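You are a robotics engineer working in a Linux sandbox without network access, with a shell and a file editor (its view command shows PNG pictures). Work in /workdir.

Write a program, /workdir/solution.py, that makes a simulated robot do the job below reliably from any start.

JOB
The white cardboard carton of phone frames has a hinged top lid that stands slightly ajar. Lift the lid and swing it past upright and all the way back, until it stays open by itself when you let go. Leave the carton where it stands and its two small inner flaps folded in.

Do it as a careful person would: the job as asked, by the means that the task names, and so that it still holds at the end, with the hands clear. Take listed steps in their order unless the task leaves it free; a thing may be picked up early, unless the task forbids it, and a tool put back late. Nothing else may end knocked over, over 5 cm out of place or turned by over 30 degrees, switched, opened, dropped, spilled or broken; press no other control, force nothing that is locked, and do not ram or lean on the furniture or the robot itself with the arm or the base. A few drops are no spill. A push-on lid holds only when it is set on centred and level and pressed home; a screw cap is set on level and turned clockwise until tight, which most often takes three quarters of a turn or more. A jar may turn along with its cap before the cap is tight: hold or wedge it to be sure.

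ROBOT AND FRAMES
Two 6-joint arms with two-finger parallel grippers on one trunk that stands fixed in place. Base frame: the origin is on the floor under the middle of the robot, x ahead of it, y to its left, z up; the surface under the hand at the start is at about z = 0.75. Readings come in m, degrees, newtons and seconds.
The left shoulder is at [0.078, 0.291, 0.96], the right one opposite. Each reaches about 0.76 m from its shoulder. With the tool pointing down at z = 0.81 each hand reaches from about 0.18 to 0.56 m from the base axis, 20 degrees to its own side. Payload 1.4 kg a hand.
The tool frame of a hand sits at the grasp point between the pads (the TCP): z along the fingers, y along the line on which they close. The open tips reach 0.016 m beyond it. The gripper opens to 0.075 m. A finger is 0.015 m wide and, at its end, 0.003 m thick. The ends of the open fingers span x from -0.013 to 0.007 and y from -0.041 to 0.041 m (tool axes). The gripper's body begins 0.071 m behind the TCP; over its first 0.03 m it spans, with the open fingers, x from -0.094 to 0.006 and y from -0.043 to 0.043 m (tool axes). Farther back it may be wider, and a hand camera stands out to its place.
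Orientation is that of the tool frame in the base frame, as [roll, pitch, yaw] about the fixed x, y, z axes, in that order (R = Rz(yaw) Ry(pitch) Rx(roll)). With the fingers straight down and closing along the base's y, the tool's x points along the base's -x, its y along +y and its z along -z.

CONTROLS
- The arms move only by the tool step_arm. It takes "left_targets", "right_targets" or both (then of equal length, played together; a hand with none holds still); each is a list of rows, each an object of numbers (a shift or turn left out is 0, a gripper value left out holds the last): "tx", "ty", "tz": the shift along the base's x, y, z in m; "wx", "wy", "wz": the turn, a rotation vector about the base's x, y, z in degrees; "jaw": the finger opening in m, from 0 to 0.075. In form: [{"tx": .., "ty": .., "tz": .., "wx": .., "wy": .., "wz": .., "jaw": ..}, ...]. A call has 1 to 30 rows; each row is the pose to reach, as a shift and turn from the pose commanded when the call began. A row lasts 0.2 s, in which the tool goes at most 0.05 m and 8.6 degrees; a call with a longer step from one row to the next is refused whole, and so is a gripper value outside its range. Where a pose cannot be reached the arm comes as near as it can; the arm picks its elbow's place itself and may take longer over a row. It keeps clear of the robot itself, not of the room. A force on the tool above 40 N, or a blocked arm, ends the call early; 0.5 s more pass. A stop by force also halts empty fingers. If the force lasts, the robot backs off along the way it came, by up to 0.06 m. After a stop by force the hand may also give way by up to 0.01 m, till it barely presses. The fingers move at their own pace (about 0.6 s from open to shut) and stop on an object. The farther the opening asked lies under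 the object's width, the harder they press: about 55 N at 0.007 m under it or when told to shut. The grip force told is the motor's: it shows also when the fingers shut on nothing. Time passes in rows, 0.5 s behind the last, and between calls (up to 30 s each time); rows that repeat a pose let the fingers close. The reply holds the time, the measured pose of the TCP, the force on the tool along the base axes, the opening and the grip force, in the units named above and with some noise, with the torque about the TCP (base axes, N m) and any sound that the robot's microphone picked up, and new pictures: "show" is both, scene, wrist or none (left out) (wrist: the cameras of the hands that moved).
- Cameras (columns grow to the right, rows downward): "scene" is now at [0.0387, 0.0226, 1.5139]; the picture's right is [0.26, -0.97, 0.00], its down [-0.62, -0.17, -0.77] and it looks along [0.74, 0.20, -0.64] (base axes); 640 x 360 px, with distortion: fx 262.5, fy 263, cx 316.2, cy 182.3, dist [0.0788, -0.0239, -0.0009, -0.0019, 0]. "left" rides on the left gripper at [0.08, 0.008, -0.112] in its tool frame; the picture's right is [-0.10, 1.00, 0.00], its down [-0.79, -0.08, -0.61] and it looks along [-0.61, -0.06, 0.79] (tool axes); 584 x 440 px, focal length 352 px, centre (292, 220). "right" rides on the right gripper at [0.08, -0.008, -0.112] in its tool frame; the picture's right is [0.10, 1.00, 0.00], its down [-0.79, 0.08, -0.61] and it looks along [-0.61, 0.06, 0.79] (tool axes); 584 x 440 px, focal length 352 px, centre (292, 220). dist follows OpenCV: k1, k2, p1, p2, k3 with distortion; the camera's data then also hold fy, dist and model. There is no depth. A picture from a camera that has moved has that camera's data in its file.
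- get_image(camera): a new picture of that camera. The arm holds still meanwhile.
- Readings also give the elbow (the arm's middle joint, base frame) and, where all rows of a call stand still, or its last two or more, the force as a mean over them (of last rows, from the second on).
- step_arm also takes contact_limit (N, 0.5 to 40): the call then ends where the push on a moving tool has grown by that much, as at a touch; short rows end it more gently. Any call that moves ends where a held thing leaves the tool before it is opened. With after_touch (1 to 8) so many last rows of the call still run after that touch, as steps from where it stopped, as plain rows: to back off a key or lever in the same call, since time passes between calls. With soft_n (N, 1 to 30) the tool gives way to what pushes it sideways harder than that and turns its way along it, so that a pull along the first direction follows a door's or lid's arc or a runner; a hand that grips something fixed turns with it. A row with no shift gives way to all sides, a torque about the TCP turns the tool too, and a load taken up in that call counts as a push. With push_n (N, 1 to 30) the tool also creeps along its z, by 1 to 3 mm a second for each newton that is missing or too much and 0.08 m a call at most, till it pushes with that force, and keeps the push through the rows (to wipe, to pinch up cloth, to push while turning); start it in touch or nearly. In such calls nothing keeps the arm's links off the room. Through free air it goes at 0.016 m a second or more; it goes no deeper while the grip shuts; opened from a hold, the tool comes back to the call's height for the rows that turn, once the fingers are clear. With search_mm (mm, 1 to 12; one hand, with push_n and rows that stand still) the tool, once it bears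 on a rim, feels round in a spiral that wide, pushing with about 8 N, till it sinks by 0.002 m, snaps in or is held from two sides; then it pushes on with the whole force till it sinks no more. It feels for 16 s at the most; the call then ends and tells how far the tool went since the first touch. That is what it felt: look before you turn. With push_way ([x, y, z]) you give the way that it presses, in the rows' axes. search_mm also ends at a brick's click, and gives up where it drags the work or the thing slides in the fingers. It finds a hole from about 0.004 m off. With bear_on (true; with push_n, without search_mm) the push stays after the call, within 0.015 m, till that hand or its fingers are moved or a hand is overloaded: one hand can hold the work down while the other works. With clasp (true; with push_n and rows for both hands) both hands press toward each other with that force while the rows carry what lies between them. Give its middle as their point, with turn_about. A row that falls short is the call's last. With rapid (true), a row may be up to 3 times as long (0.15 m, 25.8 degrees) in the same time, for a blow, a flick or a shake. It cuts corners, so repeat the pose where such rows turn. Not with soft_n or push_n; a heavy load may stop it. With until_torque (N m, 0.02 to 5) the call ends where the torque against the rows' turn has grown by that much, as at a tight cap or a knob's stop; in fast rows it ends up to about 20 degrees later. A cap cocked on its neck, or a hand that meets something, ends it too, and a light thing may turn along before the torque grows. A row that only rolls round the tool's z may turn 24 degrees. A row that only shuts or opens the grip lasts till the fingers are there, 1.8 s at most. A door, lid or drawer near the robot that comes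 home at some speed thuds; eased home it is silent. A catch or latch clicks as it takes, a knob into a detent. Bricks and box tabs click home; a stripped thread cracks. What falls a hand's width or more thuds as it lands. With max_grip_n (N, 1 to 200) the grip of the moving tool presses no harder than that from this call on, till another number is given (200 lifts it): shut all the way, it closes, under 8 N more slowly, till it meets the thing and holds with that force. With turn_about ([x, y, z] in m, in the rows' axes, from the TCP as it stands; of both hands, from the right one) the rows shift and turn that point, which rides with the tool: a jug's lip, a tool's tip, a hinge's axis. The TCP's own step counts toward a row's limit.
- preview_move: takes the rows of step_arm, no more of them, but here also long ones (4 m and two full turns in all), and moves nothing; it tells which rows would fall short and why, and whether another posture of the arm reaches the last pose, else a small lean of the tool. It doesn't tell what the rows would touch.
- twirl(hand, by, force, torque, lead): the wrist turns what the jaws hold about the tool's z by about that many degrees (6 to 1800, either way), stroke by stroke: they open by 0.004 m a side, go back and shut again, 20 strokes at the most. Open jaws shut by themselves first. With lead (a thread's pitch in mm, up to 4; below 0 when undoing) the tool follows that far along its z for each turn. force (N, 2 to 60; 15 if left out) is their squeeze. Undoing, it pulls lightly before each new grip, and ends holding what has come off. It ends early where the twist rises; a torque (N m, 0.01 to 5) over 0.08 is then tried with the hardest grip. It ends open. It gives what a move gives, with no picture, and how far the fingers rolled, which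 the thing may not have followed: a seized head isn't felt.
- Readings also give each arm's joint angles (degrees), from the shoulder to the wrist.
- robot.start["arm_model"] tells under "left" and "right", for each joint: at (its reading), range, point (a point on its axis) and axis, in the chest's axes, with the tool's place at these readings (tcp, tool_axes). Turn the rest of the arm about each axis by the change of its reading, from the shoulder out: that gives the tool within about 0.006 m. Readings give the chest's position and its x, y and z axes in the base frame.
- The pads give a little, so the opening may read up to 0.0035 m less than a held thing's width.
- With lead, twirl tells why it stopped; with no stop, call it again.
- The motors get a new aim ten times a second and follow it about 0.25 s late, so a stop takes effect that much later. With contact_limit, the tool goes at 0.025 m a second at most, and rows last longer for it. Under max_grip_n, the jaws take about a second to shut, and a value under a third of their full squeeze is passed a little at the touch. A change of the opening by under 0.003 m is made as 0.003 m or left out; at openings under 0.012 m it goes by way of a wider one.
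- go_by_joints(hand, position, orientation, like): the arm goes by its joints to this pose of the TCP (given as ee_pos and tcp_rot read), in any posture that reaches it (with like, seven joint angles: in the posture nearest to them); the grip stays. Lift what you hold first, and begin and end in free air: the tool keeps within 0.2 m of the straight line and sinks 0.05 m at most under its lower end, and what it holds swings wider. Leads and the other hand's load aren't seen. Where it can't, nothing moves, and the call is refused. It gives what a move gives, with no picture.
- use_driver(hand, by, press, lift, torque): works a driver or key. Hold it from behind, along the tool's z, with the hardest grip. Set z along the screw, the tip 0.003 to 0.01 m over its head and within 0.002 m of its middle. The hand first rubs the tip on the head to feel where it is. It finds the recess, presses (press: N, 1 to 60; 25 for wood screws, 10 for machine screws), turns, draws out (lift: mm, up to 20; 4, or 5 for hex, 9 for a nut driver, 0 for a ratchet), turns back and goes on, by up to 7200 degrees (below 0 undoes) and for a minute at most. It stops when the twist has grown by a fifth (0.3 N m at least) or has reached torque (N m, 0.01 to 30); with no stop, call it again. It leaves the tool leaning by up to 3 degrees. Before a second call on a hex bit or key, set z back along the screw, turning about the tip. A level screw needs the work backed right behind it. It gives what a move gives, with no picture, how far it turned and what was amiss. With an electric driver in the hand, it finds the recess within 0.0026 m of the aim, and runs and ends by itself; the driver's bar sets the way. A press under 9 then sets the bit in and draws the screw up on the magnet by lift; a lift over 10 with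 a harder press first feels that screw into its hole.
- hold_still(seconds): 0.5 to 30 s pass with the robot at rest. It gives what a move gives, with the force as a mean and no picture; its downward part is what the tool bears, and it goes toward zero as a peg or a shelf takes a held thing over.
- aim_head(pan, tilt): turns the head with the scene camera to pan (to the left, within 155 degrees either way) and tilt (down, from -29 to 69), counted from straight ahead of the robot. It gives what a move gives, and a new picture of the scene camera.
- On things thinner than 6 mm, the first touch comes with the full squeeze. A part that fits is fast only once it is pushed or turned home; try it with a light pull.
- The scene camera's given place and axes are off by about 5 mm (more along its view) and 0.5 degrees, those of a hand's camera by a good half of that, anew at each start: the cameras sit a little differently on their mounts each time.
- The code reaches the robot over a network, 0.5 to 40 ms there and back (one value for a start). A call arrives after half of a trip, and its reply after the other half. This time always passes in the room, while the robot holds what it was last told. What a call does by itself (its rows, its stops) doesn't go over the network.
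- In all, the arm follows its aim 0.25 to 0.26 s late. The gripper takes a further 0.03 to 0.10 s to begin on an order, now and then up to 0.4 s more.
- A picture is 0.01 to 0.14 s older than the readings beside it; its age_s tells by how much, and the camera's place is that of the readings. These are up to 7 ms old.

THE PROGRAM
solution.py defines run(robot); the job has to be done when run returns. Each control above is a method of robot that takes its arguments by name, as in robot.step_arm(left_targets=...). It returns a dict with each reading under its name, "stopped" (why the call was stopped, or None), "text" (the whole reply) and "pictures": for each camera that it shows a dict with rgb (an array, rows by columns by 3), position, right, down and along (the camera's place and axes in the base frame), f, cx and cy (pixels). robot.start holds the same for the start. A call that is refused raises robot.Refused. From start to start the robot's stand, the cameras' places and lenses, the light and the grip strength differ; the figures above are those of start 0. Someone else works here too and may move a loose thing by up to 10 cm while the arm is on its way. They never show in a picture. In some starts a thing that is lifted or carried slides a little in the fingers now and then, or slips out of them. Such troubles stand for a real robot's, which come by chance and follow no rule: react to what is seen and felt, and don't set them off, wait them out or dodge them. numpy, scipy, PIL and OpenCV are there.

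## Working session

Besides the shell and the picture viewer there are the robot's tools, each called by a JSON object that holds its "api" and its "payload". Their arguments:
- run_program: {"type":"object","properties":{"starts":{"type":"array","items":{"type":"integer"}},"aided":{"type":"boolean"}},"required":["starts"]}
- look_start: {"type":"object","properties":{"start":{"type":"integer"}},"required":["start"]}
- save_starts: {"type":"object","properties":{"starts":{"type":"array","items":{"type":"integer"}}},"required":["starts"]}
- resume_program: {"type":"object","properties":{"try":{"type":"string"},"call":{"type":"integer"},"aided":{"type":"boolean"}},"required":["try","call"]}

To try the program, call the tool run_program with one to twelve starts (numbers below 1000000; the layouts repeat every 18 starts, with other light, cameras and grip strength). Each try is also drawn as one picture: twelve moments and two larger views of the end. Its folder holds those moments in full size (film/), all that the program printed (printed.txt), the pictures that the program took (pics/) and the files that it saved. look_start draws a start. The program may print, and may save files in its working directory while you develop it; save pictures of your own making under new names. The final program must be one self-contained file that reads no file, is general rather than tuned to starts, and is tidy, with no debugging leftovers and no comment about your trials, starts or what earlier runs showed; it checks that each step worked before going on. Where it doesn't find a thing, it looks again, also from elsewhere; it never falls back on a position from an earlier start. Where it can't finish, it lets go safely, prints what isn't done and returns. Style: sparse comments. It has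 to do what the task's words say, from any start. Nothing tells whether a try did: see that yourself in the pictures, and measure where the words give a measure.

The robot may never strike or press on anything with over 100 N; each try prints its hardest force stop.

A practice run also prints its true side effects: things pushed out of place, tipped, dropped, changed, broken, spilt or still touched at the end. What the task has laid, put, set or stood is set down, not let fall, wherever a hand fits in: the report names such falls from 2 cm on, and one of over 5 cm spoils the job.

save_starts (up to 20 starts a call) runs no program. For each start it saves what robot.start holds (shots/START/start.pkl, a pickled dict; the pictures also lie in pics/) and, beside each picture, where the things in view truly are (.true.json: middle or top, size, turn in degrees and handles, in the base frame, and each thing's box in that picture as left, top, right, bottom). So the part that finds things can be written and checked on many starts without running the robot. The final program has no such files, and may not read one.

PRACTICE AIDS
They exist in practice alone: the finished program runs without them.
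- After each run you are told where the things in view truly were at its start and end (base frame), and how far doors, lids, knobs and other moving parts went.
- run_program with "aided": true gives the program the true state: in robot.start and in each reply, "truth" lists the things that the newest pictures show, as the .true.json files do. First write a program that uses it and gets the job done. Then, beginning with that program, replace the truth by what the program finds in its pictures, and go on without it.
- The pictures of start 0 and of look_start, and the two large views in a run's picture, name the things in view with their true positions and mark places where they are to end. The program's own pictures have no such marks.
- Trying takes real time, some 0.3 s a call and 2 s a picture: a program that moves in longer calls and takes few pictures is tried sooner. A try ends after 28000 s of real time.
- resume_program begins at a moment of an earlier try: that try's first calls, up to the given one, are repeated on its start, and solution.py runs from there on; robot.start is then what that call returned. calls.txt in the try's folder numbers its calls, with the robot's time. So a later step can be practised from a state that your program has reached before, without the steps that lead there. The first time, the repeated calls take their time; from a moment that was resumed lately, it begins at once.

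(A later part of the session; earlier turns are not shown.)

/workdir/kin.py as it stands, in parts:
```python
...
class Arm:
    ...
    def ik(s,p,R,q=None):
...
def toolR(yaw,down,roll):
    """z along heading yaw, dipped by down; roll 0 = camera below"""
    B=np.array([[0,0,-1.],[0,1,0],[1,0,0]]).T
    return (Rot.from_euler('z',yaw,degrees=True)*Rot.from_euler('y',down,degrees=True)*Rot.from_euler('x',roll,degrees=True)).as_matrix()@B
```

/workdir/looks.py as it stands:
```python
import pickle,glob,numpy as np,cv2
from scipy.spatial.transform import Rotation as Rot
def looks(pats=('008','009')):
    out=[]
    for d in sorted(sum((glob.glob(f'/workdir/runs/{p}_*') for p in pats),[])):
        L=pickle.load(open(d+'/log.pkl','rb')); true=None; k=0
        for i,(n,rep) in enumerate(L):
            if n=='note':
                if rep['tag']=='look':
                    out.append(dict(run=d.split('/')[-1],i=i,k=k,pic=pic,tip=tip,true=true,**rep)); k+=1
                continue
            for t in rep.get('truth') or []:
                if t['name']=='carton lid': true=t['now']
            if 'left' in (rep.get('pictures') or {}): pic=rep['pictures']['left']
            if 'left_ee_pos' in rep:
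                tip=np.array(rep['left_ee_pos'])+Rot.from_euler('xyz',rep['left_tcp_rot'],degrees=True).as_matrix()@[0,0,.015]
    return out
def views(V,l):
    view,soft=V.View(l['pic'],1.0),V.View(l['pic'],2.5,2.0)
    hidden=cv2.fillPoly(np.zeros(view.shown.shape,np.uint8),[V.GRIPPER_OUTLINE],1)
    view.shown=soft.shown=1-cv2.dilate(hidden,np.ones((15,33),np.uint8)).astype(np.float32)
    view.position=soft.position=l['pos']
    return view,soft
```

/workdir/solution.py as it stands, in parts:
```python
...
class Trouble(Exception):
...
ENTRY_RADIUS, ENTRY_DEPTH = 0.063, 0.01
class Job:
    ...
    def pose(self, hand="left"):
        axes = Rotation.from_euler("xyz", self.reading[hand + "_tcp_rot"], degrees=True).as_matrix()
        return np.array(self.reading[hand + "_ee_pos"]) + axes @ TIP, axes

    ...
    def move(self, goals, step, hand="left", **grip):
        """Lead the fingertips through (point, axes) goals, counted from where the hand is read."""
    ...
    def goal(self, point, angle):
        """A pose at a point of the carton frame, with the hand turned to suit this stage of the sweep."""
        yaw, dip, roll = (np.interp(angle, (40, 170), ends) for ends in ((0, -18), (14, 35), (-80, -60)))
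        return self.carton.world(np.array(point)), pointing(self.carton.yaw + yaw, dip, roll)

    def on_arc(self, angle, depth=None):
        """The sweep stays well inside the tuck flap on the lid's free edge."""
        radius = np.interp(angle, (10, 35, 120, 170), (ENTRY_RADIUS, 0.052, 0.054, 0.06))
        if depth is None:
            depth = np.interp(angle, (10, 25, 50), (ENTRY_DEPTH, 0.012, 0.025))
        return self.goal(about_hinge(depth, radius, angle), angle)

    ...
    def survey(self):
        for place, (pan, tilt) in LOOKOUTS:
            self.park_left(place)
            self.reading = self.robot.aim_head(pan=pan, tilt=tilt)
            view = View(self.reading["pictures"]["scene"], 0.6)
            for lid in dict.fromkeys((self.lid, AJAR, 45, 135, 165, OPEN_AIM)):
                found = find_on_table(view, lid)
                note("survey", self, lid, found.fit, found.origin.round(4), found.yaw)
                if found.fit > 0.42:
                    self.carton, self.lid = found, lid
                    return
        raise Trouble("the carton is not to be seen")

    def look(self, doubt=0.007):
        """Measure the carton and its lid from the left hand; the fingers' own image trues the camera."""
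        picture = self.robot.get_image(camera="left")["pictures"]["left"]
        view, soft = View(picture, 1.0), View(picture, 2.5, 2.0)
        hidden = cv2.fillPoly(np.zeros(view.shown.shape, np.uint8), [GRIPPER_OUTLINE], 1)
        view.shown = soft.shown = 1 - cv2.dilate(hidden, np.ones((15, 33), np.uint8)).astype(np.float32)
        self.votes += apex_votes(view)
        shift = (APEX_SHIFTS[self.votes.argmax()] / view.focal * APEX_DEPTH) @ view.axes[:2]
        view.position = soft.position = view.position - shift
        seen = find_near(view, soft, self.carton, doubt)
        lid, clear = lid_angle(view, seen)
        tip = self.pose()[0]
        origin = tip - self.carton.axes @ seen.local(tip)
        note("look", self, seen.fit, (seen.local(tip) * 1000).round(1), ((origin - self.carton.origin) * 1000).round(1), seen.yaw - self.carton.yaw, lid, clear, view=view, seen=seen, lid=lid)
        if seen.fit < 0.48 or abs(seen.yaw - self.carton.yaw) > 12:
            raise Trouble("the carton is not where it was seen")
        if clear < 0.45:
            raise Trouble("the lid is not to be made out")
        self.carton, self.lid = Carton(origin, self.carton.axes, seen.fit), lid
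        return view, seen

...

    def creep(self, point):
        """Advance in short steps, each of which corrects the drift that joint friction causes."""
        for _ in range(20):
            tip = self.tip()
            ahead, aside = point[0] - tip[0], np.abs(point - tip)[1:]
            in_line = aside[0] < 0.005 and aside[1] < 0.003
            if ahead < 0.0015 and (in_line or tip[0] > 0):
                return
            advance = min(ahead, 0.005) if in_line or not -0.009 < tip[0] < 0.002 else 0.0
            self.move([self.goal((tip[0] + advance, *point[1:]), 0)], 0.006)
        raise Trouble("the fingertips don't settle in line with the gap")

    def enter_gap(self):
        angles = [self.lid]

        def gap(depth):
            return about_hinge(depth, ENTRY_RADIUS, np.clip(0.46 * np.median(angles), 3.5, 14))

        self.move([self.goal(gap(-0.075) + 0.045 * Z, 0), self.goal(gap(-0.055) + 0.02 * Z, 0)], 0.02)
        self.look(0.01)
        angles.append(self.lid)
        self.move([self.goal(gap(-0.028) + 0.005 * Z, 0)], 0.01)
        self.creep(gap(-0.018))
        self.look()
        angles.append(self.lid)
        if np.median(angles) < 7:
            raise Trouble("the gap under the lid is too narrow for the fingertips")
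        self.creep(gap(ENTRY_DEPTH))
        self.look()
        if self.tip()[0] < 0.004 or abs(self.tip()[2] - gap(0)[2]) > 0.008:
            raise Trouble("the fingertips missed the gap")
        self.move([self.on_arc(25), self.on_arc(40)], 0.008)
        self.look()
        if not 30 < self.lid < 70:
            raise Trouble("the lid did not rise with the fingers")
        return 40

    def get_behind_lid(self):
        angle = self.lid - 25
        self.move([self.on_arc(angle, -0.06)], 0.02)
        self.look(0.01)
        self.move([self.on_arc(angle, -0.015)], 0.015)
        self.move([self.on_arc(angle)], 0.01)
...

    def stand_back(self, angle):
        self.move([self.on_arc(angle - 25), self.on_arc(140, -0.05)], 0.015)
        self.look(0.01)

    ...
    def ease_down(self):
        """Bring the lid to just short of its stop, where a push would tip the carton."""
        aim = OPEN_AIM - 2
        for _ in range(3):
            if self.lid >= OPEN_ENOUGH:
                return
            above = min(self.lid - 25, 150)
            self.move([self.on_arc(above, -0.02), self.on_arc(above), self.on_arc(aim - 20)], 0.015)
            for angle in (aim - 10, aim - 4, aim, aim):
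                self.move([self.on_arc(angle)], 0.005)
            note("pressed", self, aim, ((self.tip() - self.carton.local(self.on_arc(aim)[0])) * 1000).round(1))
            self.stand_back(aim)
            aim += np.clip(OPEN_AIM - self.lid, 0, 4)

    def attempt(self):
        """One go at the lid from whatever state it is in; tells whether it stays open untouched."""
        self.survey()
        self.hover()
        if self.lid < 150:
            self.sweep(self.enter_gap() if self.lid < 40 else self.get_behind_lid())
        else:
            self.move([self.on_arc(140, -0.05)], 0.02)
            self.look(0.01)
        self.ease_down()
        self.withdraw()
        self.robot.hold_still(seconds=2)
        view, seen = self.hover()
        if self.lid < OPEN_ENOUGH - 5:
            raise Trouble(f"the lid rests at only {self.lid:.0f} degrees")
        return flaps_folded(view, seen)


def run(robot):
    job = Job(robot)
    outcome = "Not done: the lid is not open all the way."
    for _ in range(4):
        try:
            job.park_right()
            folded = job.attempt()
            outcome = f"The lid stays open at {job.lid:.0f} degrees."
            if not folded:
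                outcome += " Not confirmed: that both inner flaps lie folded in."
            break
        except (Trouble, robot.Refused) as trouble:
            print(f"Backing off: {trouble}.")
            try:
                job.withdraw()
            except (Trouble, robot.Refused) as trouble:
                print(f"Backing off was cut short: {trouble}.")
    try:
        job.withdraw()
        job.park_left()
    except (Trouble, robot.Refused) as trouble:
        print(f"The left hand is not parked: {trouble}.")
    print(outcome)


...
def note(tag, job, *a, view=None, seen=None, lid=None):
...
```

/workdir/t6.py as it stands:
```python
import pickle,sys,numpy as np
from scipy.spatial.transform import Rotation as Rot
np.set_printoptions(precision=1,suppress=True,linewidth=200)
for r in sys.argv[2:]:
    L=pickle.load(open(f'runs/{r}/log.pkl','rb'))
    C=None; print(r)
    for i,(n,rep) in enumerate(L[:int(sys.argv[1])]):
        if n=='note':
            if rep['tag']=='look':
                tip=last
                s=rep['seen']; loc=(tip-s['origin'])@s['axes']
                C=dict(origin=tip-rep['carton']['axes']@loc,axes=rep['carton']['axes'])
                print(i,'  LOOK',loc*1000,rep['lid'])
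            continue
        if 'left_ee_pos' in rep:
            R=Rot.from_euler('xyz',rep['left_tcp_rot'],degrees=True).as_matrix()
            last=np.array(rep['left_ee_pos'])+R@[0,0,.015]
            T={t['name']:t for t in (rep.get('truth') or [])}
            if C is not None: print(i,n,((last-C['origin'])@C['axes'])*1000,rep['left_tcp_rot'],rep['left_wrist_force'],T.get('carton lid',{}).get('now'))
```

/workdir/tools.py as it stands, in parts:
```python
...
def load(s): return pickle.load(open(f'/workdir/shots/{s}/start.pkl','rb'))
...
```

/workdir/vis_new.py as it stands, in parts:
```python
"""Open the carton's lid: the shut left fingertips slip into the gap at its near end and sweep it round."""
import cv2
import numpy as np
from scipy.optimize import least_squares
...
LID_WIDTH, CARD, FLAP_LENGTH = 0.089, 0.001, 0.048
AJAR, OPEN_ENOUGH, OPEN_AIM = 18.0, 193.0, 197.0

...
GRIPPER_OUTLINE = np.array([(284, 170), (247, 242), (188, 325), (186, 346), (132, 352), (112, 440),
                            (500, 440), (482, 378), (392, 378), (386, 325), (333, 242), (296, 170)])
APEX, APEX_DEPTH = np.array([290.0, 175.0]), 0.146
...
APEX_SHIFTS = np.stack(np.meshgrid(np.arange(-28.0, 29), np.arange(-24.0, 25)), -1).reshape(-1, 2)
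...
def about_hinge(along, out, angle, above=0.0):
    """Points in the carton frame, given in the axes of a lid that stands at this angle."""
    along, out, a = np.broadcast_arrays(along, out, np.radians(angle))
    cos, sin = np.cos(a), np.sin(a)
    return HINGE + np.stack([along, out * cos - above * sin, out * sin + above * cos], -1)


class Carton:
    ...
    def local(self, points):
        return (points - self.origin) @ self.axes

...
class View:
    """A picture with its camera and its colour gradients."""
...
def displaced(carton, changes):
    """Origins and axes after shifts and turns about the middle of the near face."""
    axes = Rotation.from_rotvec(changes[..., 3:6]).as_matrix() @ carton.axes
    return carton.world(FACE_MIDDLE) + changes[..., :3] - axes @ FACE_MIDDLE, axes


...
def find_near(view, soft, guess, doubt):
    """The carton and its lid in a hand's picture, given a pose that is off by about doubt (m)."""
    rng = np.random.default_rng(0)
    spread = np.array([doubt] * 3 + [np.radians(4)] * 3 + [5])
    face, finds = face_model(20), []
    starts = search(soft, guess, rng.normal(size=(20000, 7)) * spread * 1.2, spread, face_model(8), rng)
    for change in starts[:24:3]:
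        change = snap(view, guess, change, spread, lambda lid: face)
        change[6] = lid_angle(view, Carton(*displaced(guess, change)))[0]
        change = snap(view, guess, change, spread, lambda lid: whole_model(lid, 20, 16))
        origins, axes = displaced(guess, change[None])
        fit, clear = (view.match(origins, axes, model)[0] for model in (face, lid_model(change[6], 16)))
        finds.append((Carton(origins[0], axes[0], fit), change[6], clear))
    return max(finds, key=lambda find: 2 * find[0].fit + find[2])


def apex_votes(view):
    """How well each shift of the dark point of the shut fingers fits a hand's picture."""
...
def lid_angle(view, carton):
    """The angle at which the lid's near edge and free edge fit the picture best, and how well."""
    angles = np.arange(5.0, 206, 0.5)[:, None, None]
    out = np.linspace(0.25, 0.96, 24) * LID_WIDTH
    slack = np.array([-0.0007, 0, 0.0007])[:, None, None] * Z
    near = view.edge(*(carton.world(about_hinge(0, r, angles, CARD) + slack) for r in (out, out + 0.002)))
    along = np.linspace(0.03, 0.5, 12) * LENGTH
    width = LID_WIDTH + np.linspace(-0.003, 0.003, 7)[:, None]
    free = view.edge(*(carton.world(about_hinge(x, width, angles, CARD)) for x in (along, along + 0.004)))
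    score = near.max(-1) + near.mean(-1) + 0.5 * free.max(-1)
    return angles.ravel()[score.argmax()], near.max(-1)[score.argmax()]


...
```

```bash
cd /workdir && sed -i "s/T.get('carton lid',{}).get('now'))/T.get('carton lid',{}).get('now'),T.get('carton lid',{}).get('pivot'),T.get('carton lid',{}).get('axis'))/" t6.py && python3 t6.py 42 009_start3 009_start4 009_start16 | awk '$1>=21 || /start/' | cut -c1-170
```

```text
009_start3
21   LOOK [ 9.7 61.7  9.8] 20.0
22 step_arm [17.7 43.4 22.4] [-105.8, 10.3, -94.1] [-0.3, 0.5, -3.6] 37.1 [0.62, 0.048, 0.837] [1.0, -0.02, 0.0]
24   LOOK [18.2 46.1 20. ] 37.5
25 step_arm [27.5 -7.3 55. ] [-114.6, 17.3, -106.5] [-0.4, 1.1, -2.9] 98.4 [0.623, 0.047, 0.837] [1.0, 0.0, 0.0]
26 step_arm [ 26.5 -39.8  54.3] [-120.2, 20.9, -116.3] [-2.8, 2.1, 1.4] 126.3 [0.623, 0.047, 0.837] [1.0, 0.0, 0.0]
27 step_arm [ 26.  -57.3  17.6] [-127.8, 23.9, -126.1] [-4.3, 2.9, 0.9] 163.7 [0.623, 0.047, 0.837] [1.0, 0.0, 0.0]
28 step_arm [-50.9 -44.5  25.1] [-124.8, 22.2, -120.2] [3.9, -2.1, -1.2] 164.9 [0.623, 0.047, 0.837] [1.0, 0.0, 0.0]
30   LOOK [-55.8 -36.9  23.7] 166.5
31 step_arm [ 24.5 -59.1  18.3] [-127.1, 23.8, -126.2] [-4.8, 2.5, 1.6] 164.9 [0.623, 0.047, 0.837] [1.0, 0.0, 0.0]
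32 step_arm [ 23.4 -59.5  -4.7] [-129.2, 24.0, -127.7] [-6.4, 3.4, 2.4] 184.5 [0.623, 0.047, 0.837] [1.0, 0.0, 0.0]
33 step_arm [ 24.7 -59.6  -9.8] [-129.1, 24.1, -127.7] [-1.9, 1.7, 1.5] 190.3 [0.623, 0.047, 0.837] [1.0, 0.0, 0.0]
34 step_arm [ 26.7 -58.6 -11.9] [-128.9, 24.2, -127.5] [-1.1, 0.6, 0.6] 190.9 [0.623, 0.047, 0.837] [1.0, 0.0, 0.0]
35 step_arm [ 26.2 -58.4 -12.8] [-128.6, 24.2, -127.4] [0.4, -1.4, 2.5] 191.5 [0.623, 0.047, 0.837] [1.0, 0.0, 0.0]
37 step_arm [-50.8 -39.8  24. ] [-124.5, 22.2, -119.7] [4.1, -2.8, -1.4] 193.9 [0.623, 0.047, 0.837] [1.0, 0.0, 0.0]
39   LOOK [-51.2 -39.9  24.6] 195.0
40 step_arm [-62.8 -39.3 109.6] [-124.4, 22.1, -119.6] [0.4, 0.3, -1.7] 193.9 [0.623, 0.047, 0.837] [1.0, 0.0, 0.0]
41 hold_still [-62.6 -39.4 109.9] [-124.3, 22.1, -119.6] [0.5, 0.2, -2.7] 193.9 [0.623, 0.047, 0.837] [1.0, 0.0, 0.0]
009_start4
22   LOOK [ 7.3 59.6 13.2] 20.0
23 step_arm [17.1 44.6 18.5] [-105.9, 10.6, -93.4] [0.0, 1.1, -2.6] 31.4 [0.67, 0.048, 0.837] [1.0, -0.02, 0.0]
25   LOOK [17.6 47.6 16.9] 33.5
26 step_arm [28.1 -6.6 57.5] [-114.3, 16.9, -105.9] [-1.3, 0.8, -1.7] 97.7 [0.674, 0.048, 0.837] [1.0, -0.01, 0.0]
27 step_arm [ 25.8 -39.7  55.8] [-120.5, 21.2, -115.7] [-3.5, 3.2, 0.7] 126.8 [0.674, 0.048, 0.837] [1.0, -0.01, 0.0]
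28 step_arm [ 26.3 -58.   16. ] [-127.7, 23.8, -125.2] [-4.0, 3.4, -0.3] 168.4 [0.674, 0.048, 0.837] [1.0, -0.01, 0.0]
29 step_arm [-51.9 -43.2  25.2] [-125.0, 21.8, -119.3] [6.5, -2.9, -2.3] 171.6 [0.674, 0.048, 0.837] [1.0, -0.01, 0.0]
31   LOOK [-54.9 -38.4  20.6] 174.0
32 step_arm [ 24.3 -62.4  19.6] [-126.9, 24.2, -125.5] [-4.8, 2.9, 0.4] 171.6 [0.674, 0.048, 0.837] [1.0, -0.01, 0.0]
33 step_arm [ 24.5 -59.6  -4.4] [-129.2, 24.1, -127.3] [-0.1, -0.2, 1.0] 184.8 [0.674, 0.048, 0.837] [1.0, -0.01, 0.0]
34 step_arm [ 25.5 -60.   -8. ] [-129.0, 24.1, -127.1] [-0.5, 0.0, 2.6] 188.8 [0.674, 0.048, 0.837] [1.0, -0.01, 0.0]
35 step_arm [ 26.  -59.2 -11.9] [-128.8, 24.2, -126.9] [0.7, -0.1, 1.6] 190.4 [0.674, 0.048, 0.837] [1.0, -0.01, 0.0]
36 step_arm [ 25.3 -57.7 -14.3] [-128.9, 24.2, -126.8] [2.3, -1.8, 1.1] 193.0 [0.674, 0.048, 0.837] [1.0, -0.01, 0.0]
38 step_arm [-49.8 -36.3  21.4] [-124.7, 22.0, -118.4] [4.1, -1.7, -1.9] 198.0 [0.674, 0.048, 0.837] [1.0, -0.01, 0.0]
40   LOOK [-51.2 -35.9  22.4] 199.0
41 step_arm [-61.6 -35.3 109.1] [-124.4, 21.9, -118.0] [0.4, 0.8, -1.9] 198.0 [0.674, 0.048, 0.837] [1.0, -0.01, 0.0]
009_start16
22   LOOK [11.5 64.4  8.8] 16.5
23 step_arm [18.3 44.4 17.7] [-105.7, 10.8, -93.2] [-0.5, 1.0, -2.0] 35.1 [0.67, -0.002, 0.837] [1.0, -0.02, 0.0]
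25   LOOK [16.2 44.2 17.6] 35.0
26 step_arm [28.1 -8.2 63.1] [-114.1, 16.9, -105.3] [-1.8, 2.6, 0.3] 102.5 [0.67, -0.002, 0.837] [1.0, -0.02, 0.0]
27 step_arm [ 26.2 -38.4  49.5] [-120.5, 20.9, -115.2] [-4.7, 4.0, 0.9] 132.3 [0.67, -0.002, 0.837] [1.0, -0.02, 0.0]
28 step_arm [ 25.2 -58.   17.8] [-128.1, 24.1, -125.4] [-6.0, 3.6, 0.4] 167.3 [0.67, -0.002, 0.837] [1.0, -0.02, 0.0]
29 step_arm [-52.5 -45.6  22.7] [-124.8, 21.8, -118.8] [3.5, -3.2, -1.1] 173.6 [0.67, -0.002, 0.837] [1.0, -0.02, 0.0]
31   LOOK [-48.3 -44.   20.4] 175.5
32 step_arm [ 25.5 -60.3  20.1] [-127.1, 24.0, -125.3] [-1.5, -1.0, -1.1] 173.6 [0.67, -0.002, 0.837] [1.0, -0.02, 0.0]
33 step_arm [ 23.2 -58.2  -5.1] [-129.5, 24.3, -126.6] [-4.6, 3.1, 0.9] 185.9 [0.67, -0.002, 0.837] [1.0, -0.02, 0.0]
34 step_arm [ 26.9 -60.3  -5.8] [-128.3, 24.3, -126.1] [-3.7, 2.0, 2.1] 190.0 [0.67, -0.002, 0.837] [1.0, -0.02, 0.0]
35 step_arm [ 26.9 -57.8 -12.2] [-128.6, 24.0, -126.6] [-1.0, 0.8, 1.3] 191.8 [0.67, -0.002, 0.837] [1.0, -0.02, 0.0]
36 step_arm [ 26.1 -56.9 -14.2] [-128.9, 24.2, -126.4] [1.8, -1.1, 1.0] 193.9 [0.67, -0.002, 0.837] [1.0, -0.02, 0.0]
38 step_arm [-52.7 -38.7  19.6] [-125.2, 21.9, -118.5] [4.0, -2.0, -0.9] 200.0 [0.67, -0.002, 0.837] [1.0, -0.02, 0.0]
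40   LOOK [-52.4 -38.6  19.5] 201.5
41 step_arm [-63.8 -39.3 108.8] [-125.0, 22.0, -118.5] [0.4, 1.0, -1.8] 200.0 [0.67, -0.002, 0.837] [1.0, -0.02, 0.0]
```

```bash
cd /workdir && cat > t7.py <<'E'
from kin import *; from tools import *
np.set_printoptions(precision=1,suppress=True,linewidth=200)
st=load(0)
A=Arm(st,'left')
for org in ((0.541,0.048),(0.44,0.05),(0.47,0.12),(0.47,-0.02),(0.54,0.15),(0.59,-0.1),(0.69,0.0),(0.66,-0.07)):
  for cy in (-15,0,15):
    out=[]; q=None
    for (u,v,w,yaw,dip,roll) in ((-0.1,0.04,0.11,-18,35,-60),(-0.075,0.063,0.056,0,14,-80),(-0.055,0.063,0.03,0,14,-80),(-0.02,0.063,0.012,0,14,-80),(0.018,0,0.056,-7,22,-72),(0.018,-0.058,-0.016,-18,35,-60),(-0.05,-0.043,0.037,-14,30,-65)):
        R=toolR(yaw+cy,dip,roll); p=np.array([org[0],org[1],0.835])+Rot.from_euler('z',cy,degrees=True).apply([u,v,w])-R@[0,0,.015]
        best=None
        for q0 in ([q] if q is not None else [])+[[20,40,0,120,-60,100,80]]:
            r=A.ik(p,R,q0)
            if best is None or r[1]+r[2]<best[1]+best[2]-1e-3: best=r
        q=best[0]; m=np.minimum(q-A.rng[:,0],A.rng[:,1]-q)[A.idx]
        out.append(f'{best[1]:.0f}/{best[2]:.0f} m{m.min():.0f}(j{A.idx[m.argmin()]})')
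    print(org,cy,*out,sep=' | ')
E
python3 t7.py
```

```text
(0.541, 0.048) | -15 | 0/0 m46(j3) | 0/0 m16(j4) | 0/0 m12(j4) | 0/0 m14(j4) | 0/0 m45(j6) | 0/0 m61(j6) | 0/0 m47(j3)
(0.541, 0.048) | 0 | 0/0 m42(j3) | 0/0 m19(j4) | 0/0 m13(j4) | 0/0 m14(j4) | 0/0 m37(j6) | 0/0 m50(j6) | 0/0 m41(j6)
(0.541, 0.048) | 15 | 0/0 m35(j6) | 0/0 m15(j6) | 0/0 m18(j6) | 0/0 m21(j6) | 0/0 m27(j6) | 0/0 m39(j6) | 0/0 m28(j6)
(0.44, 0.05) | -15 | 0/0 m27(j3) | 0/0 m2(j3) | 3/2 m0(j4) | 3/1 m0(j4) | 0/0 m31(j3) | 0/0 m46(j3) | 0/0 m26(j3)
(0.44, 0.05) | 0 | 0/0 m27(j3) | 0/0 m5(j3) | 0/0 m2(j4) | 0/0 m0(j4) | 0/0 m33(j3) | 0/0 m45(j6) | 0/0 m32(j3)
(0.44, 0.05) | 15 | 0/0 m23(j6) | 4/2 m0(j6) | 0/0 m0(j6) | 0/0 m10(j6) | 0/0 m20(j6) | 0/0 m33(j6) | 0/0 m18(j6)
(0.47, 0.12) | -15 | 0/0 m31(j3) | 0/0 m4(j4) | 2/1 m0(j4) | 1/1 m0(j4) | 0/0 m31(j3) | 0/0 m44(j3) | 0/0 m23(j3)
(0.47, 0.12) | 0 | 0/0 m25(j3) | 0/0 m0(j3) | 4/2 m0(j4) | 4/2 m0(j4) | 0/0 m30(j3) | 0/0 m44(j3) | 0/0 m26(j3)
(0.47, 0.12) | 15 | 0/0 m27(j3) | 0/0 m7(j3) | 0/0 m9(j3) | 0/0 m3(j4) | 0/0 m29(j6) | 0/0 m41(j6) | 0/0 m29(j6)
(0.47, -0.02) | -15 | 0/0 m38(j3) | 0/0 m14(j4) | 0/0 m8(j4) | 0/0 m9(j4) | 0/0 m40(j6) | 0/0 m54(j6) | 0/0 m43(j3)
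(0.47, -0.02) | 0 | 0/0 m40(j3) | 0/0 m20(j6) | 0/0 m19(j4) | 0/0 m16(j4) | 0/0 m30(j6) | 0/0 m42(j6) | 0/0 m32(j6)
(0.47, -0.02) | 15 | 0/0 m20(j6) | 4/3 m0(j6) | 1/1 m0(j6) | 0/0 m6(j6) | 0/0 m16(j6) | 0/0 m29(j6) | 0/0 m15(j6)
(0.54, 0.15) | -15 | 0/0 m45(j3) | 0/0 m16(j4) | 0/0 m11(j4) | 0/0 m12(j4) | 0/0 m46(j4) | 0/0 m59(j3) | 0/0 m37(j3)
(0.54, 0.15) | 0 | 0/0 m36(j3) | 0/0 m10(j4) | 0/0 m4(j4) | 0/0 m6(j4) | 0/0 m43(j6) | 0/0 m58(j6) | 0/0 m37(j3)
(0.54, 0.15) | 15 | 0/0 m35(j3) | 0/0 m15(j3) | 0/0 m10(j4) | 0/0 m8(j4) | 0/0 m34(j6) | 0/0 m47(j6) | 0/0 m37(j6)
(0.59, -0.1) | -15 | 0/0 m58(j6) | 0/0 m33(j6) | 0/0 m32(j4) | 0/0 m33(j6) | 0/0 m40(j6) | 0/0 m50(j1) | 0/0 m47(j6)
(0.59, -0.1) | 0 | 0/0 m44(j6) | 0/0 m24(j6) | 0/0 m25(j6) | 0/0 m26(j6) | 0/0 m32(j6) | 0/0 m44(j3) | 0/0 m35(j6)
(0.59, -0.1) | 15 | 0/0 m27(j6) | 0/0 m6(j6) | 0/0 m9(j6) | 0/0 m13(j6) | 0/0 m20(j6) | 0/0 m12(j3) | 0/0 m21(j6)
(0.69, 0.0) | -15 | 0/0 m68(j6) | 0/0 m37(j6) | 0/0 m37(j6) | 0/0 m37(j6) | 0/0 m46(j6) | 0/0 m12(j3) | 0/0 m55(j6)
(0.69, 0.0) | 0 | 0/0 m55(j6) | 0/0 m31(j6) | 0/0 m31(j6) | 0/0 m32(j6) | 0/0 m39(j6) | 2/1 m12(j3) | 0/0 m44(j6)
(0.69, 0.0) | 15 | 0/0 m40(j6) | 0/0 m21(j6) | 0/0 m22(j6) | 0/0 m24(j6) | 0/0 m30(j6) | 10/2 m12(j3) | 0/0 m33(j6)
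(0.66, -0.07) | -15 | 0/0 m62(j6) | 0/0 m35(j6) | 0/0 m35(j6) | 0/0 m35(j6) | 0/0 m43(j6) | 5/1 m12(j3) | 0/0 m50(j6)
(0.66, -0.07) | 0 | 0/0 m49(j6) | 0/0 m28(j6) | 0/0 m28(j6) | 0/0 m29(j6) | 0/0 m35(j6) | 9/2 m12(j3) | 0/0 m40(j6)
(0.66, -0.07) | 15 | 0/0 m34(j6) | 0/0 m15(j6) | 0/0 m17(j6) | 0/0 m19(j6) | 0/0 m25(j6) | 19/4 m12(j3) | 0/0 m27(j6)
```

```bash
cd /workdir && cat > t10.py <<'E'
from looks import *
import vis_new as V, sys, time
from multiprocessing import Pool
np.set_printoptions(precision=0,suppress=True,linewidth=200)
Ls=[l for l in looks(('009',)) if l['k'] in (0,1,2,5)]
def work(n):
    l=Ls[n%len(Ls)]; view,soft=views(V,l); g=V.Carton(**l['carton'])
    rng=np.random.default_rng(n); a=rng.uniform(0,6.28); d=rng.uniform(.025,.1)*np.array([np.cos(a),np.sin(a),0])
    g=V.Carton(g.origin+d,g.axes)
    old=V.Carton(**l['seen']); doubt=0.015 if old.local(l['tip'])[2]>0.07 else 0.01
    c,lid,clear=V.find_near(view,soft,g,doubt)
    e=(c.local(l['tip'])-old.local(l['tip']))*1000
    return (np.linalg.norm(e)>10,round(c.fit,2),round(clear,2),l['k'],d*1000,e,round(c.yaw-g.yaw),round(np.degrees(np.arccos(c.axes[2,2]))))
if __name__=='__main__':
    cv2.setNumThreads(1)
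    with Pool(2) as p: R=p.map(work,range(len(Ls)*8))
    print('right',sum(not r[0] for r in R),[ (int(np.linalg.norm(r[4]))) for r in R if not r[0]])
    for r in sorted([r for r in R if r[0]],key=lambda r:-r[1])[:14]: print(*r)
    print(max(r[2] for r in R if r[0]))
E
OMP_NUM_THREADS=1 OPENBLAS_NUM_THREADS=1 python3 t10.py
```

```text
right 67 [45, 47, 42, 63, 50, 46, 40, 62, 86, 57, 37, 59, 39, 25, 42, 48, 91, 30, 67, 54, 43, 77, 28, 44, 30, 81, 69, 48, 68, 26, 27, 99, 64, 63, 34, 88, 64, 25, 47, 36, 98, 30, 26, 40, 28, 92, 38, 30, 80, 57, 69, 68, 41, 76, 28, 60, 72, 37, 36, 35, 36, 29, 47, 38, 29, 83, 40]
True 0.57 0.25 1 [-58. -29.   0.] [27. 21. -5.] 3 6
True 0.57 0.39 0 [66. 59.  0.] [-25.  -4.   2.] -1 5
True 0.53 0.12 5 [-90. -24.   0.] [31.  9. -6.] -2 3
True 0.52 0.4 0 [43. 80.  0.] [-24.  -4.   3.] 2 3
True 0.5 0.19 5 [-25. -69.   0.] [11.  8.  1.] 1 6
True 0.5 0.22 5 [-21. -67.   0.] [ 18.  12. -11.] -6 4
True 0.43 0.69 1 [-63.  24.   0.] [16. 11. -3.] -1 2
True 0.43 0.1 5 [-67.  -2.   0.] [ 46.  22. -26.] -1 7
True 0.43 0.26 1 [-85. -24.   0.] [ 65.  43. -44.] 0 2
True 0.4 0.23 2 [ 25. -46.   0.] [-15.  18.   2.] -1 6
True 0.4 0.24 2 [  9. -57.   0.] [-4. 16.  3.] 0 2
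True 0.4 0.41 1 [65. -6.  0.] [-26.  -3.   5.] 6 2
True 0.39 0.42 1 [60. 19.  0.] [-26.  -3.   5.] 6 2
True 0.39 0.19 2 [ 50. -40.   0.] [-15.  19.   1.] 2 4
0.7
```

```bash
cd /workdir && cp vis_new.py vis.txt && python3 - <<'E'
s=open('vis.txt').read()
def rep(a,b):
    global s
    assert s.count(a)==1,a
    s=s.replace(a,b)
rep("AJAR, OPEN_ENOUGH, OPEN_AIM = 18.0, 193.0, 197.0","AJAR, OPEN_ENOUGH, OPEN_AIM = 18.0, 194.0, 197.0")
rep("lid_angle(view, Carton(*displaced(guess, change)))[0]","lid_angle(view, Carton(*displaced(guess, change)))")
rep("fit the picture best, and how well.","fit the picture best.")
rep("    return angles.ravel()[score.argmax()], near.max(-1)[score.argmax()]","    return angles.ravel()[score.argmax()]")
rep('"""The carton and its lid in a hand\'s picture, given a pose that is off by about doubt (m)."""',
    '"""The carton, its lid\'s angle and how clear that is, given a pose that is off by about doubt (m)."""')
rep("import cv2\n","from contextlib import suppress\n\nimport cv2\n")
open('vis.txt','w').write(s)

s=open('ctl.txt').read()
rep("depth = np.interp(angle, (10, 25, 50), (ENTRY_DEPTH, 0.012, 0.025))","depth = np.interp(angle, (10, 25, 40), (ENTRY_DEPTH, 0.013, 0.018))")
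a=s.index("    def look("); b=s.index("    def creep(")
s=s[:a]+'''    def look(self, doubt=0.007, need_lid=True):
        """Measure the carton and its lid from the left hand; the fingers' own image trues the camera."""
        picture = self.robot.get_image(camera="left")["pictures"]["left"]
        view, soft = View(picture, 1.0), View(picture, 2.5, 2.0)
        hidden = cv2.fillPoly(np.zeros(view.shown.shape, np.uint8), [GRIPPER_OUTLINE], 1)
        view.shown = soft.shown = 1 - cv2.dilate(hidden, np.ones((15, 33), np.uint8)).astype(np.float32)
        self.votes += apex_votes(view)
        shift = (APEX_SHIFTS[self.votes.argmax()] / view.focal * APEX_DEPTH) @ view.axes[:2]
        view.position = soft.position = view.position - shift
        seen, lid, clear = find_near(view, soft, self.carton, doubt)
        tip, expected = self.pose()[0], self.carton
        note("look", self, seen.fit, (seen.local(tip) * 1000).round(1), ((expected.local(tip) - seen.local(tip)) * 1000).round(1), seen.yaw - self.carton.yaw, lid, clear, view=view, seen=seen, lid=lid)
        if seen.fit < 0.42 or abs(seen.yaw - expected.yaw) > 12:
            raise Trouble("the carton is not where it was seen")
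        self.carton = Carton(tip - expected.axes @ seen.local(tip), expected.axes)
        if np.linalg.norm(self.carton.origin - expected.origin) > 3 * doubt:
            raise Trouble("the carton has moved")
        if clear > 0.25:
            self.lid = lid
        elif need_lid:
            raise Trouble("the lid is not to be made out")
        return view, seen

    def hover(self):
        """Look from above the near end, on the lid's side first."""
        first, second = (0.04, -0.02) if self.lid < 140 else (-0.02, 0.04)
        self.move([self.goal((-0.10, first, 0.11), 170)], 0.035)
        with suppress(Trouble):
            return self.look(0.015)
        self.move([self.goal((-0.10, second, 0.11), 170)], 0.035)
        return self.look(0.015)

    def locate(self):
        if self.carton is not None:
            with suppress(Trouble):
                self.hover()
                return
        self.survey()
        self.hover()

'''+s[b:]
a=s.index("    def enter_gap("); b=s.index("    def stand_back(")
s=s[:a]+'''    def enter_gap(self):
        """Slip the fingertips under the lid, mid-way between it and the flap, and start it rising."""
        ajar = self.lid
        if ajar < 7:
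            raise Trouble("the gap under the lid is too narrow for the fingertips")
        gap = about_hinge(0, ENTRY_RADIUS, min(0.46 * ajar, 14))
        self.move([self.goal(gap + (-0.075, 0, 0.045), 0), self.goal(gap + (-0.055, 0, 0.02), 0)], 0.02)
        self.look(0.01)
        self.move([self.goal(gap + (-0.028, 0, 0.005), 0)], 0.01)
        self.creep(gap - 0.018 * X)
        self.look()
        self.creep(gap + ENTRY_DEPTH * X)
        self.look()
        if self.tip()[0] < 0.004 or abs(self.tip()[2] - gap[2]) > 0.008:
            raise Trouble("the fingertips missed the gap")
        self.move([self.on_arc(ajar + 7), self.on_arc(ajar + 27)], 0.008)
        self.look()
        if self.lid < ajar + 8:
            raise Trouble("the lid did not rise with the fingers")
        return ajar + 27

    def get_behind_lid(self):
        angle = self.lid - 25
        self.move([self.on_arc(angle, -0.06)], 0.02)
        self.look(0.01, need_lid=False)
        self.move([self.on_arc(angle, -0.015)], 0.015)
        self.move([self.on_arc(angle)], 0.01)
        return angle

'''+s[b:]
rep("aim = OPEN_AIM - 2","aim = OPEN_AIM - 1")
rep("""        self.survey()
        self.hover()
        if self.lid < 150:""","""        self.locate()
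        if self.lid < 150:""")
rep("(self.lid, AJAR, 45, 135, 165, OPEN_AIM)","(self.lid, AJAR, 45, 70, 115, 140, 165, OPEN_AIM)")
rep("for _ in range(4):","for _ in range(5):")
open('ctl.txt','w').write(s)
E
cat vis.txt ctl.txt dev.txt > solution.py; python3 -c "import solution"
```

```text
(no output)
```

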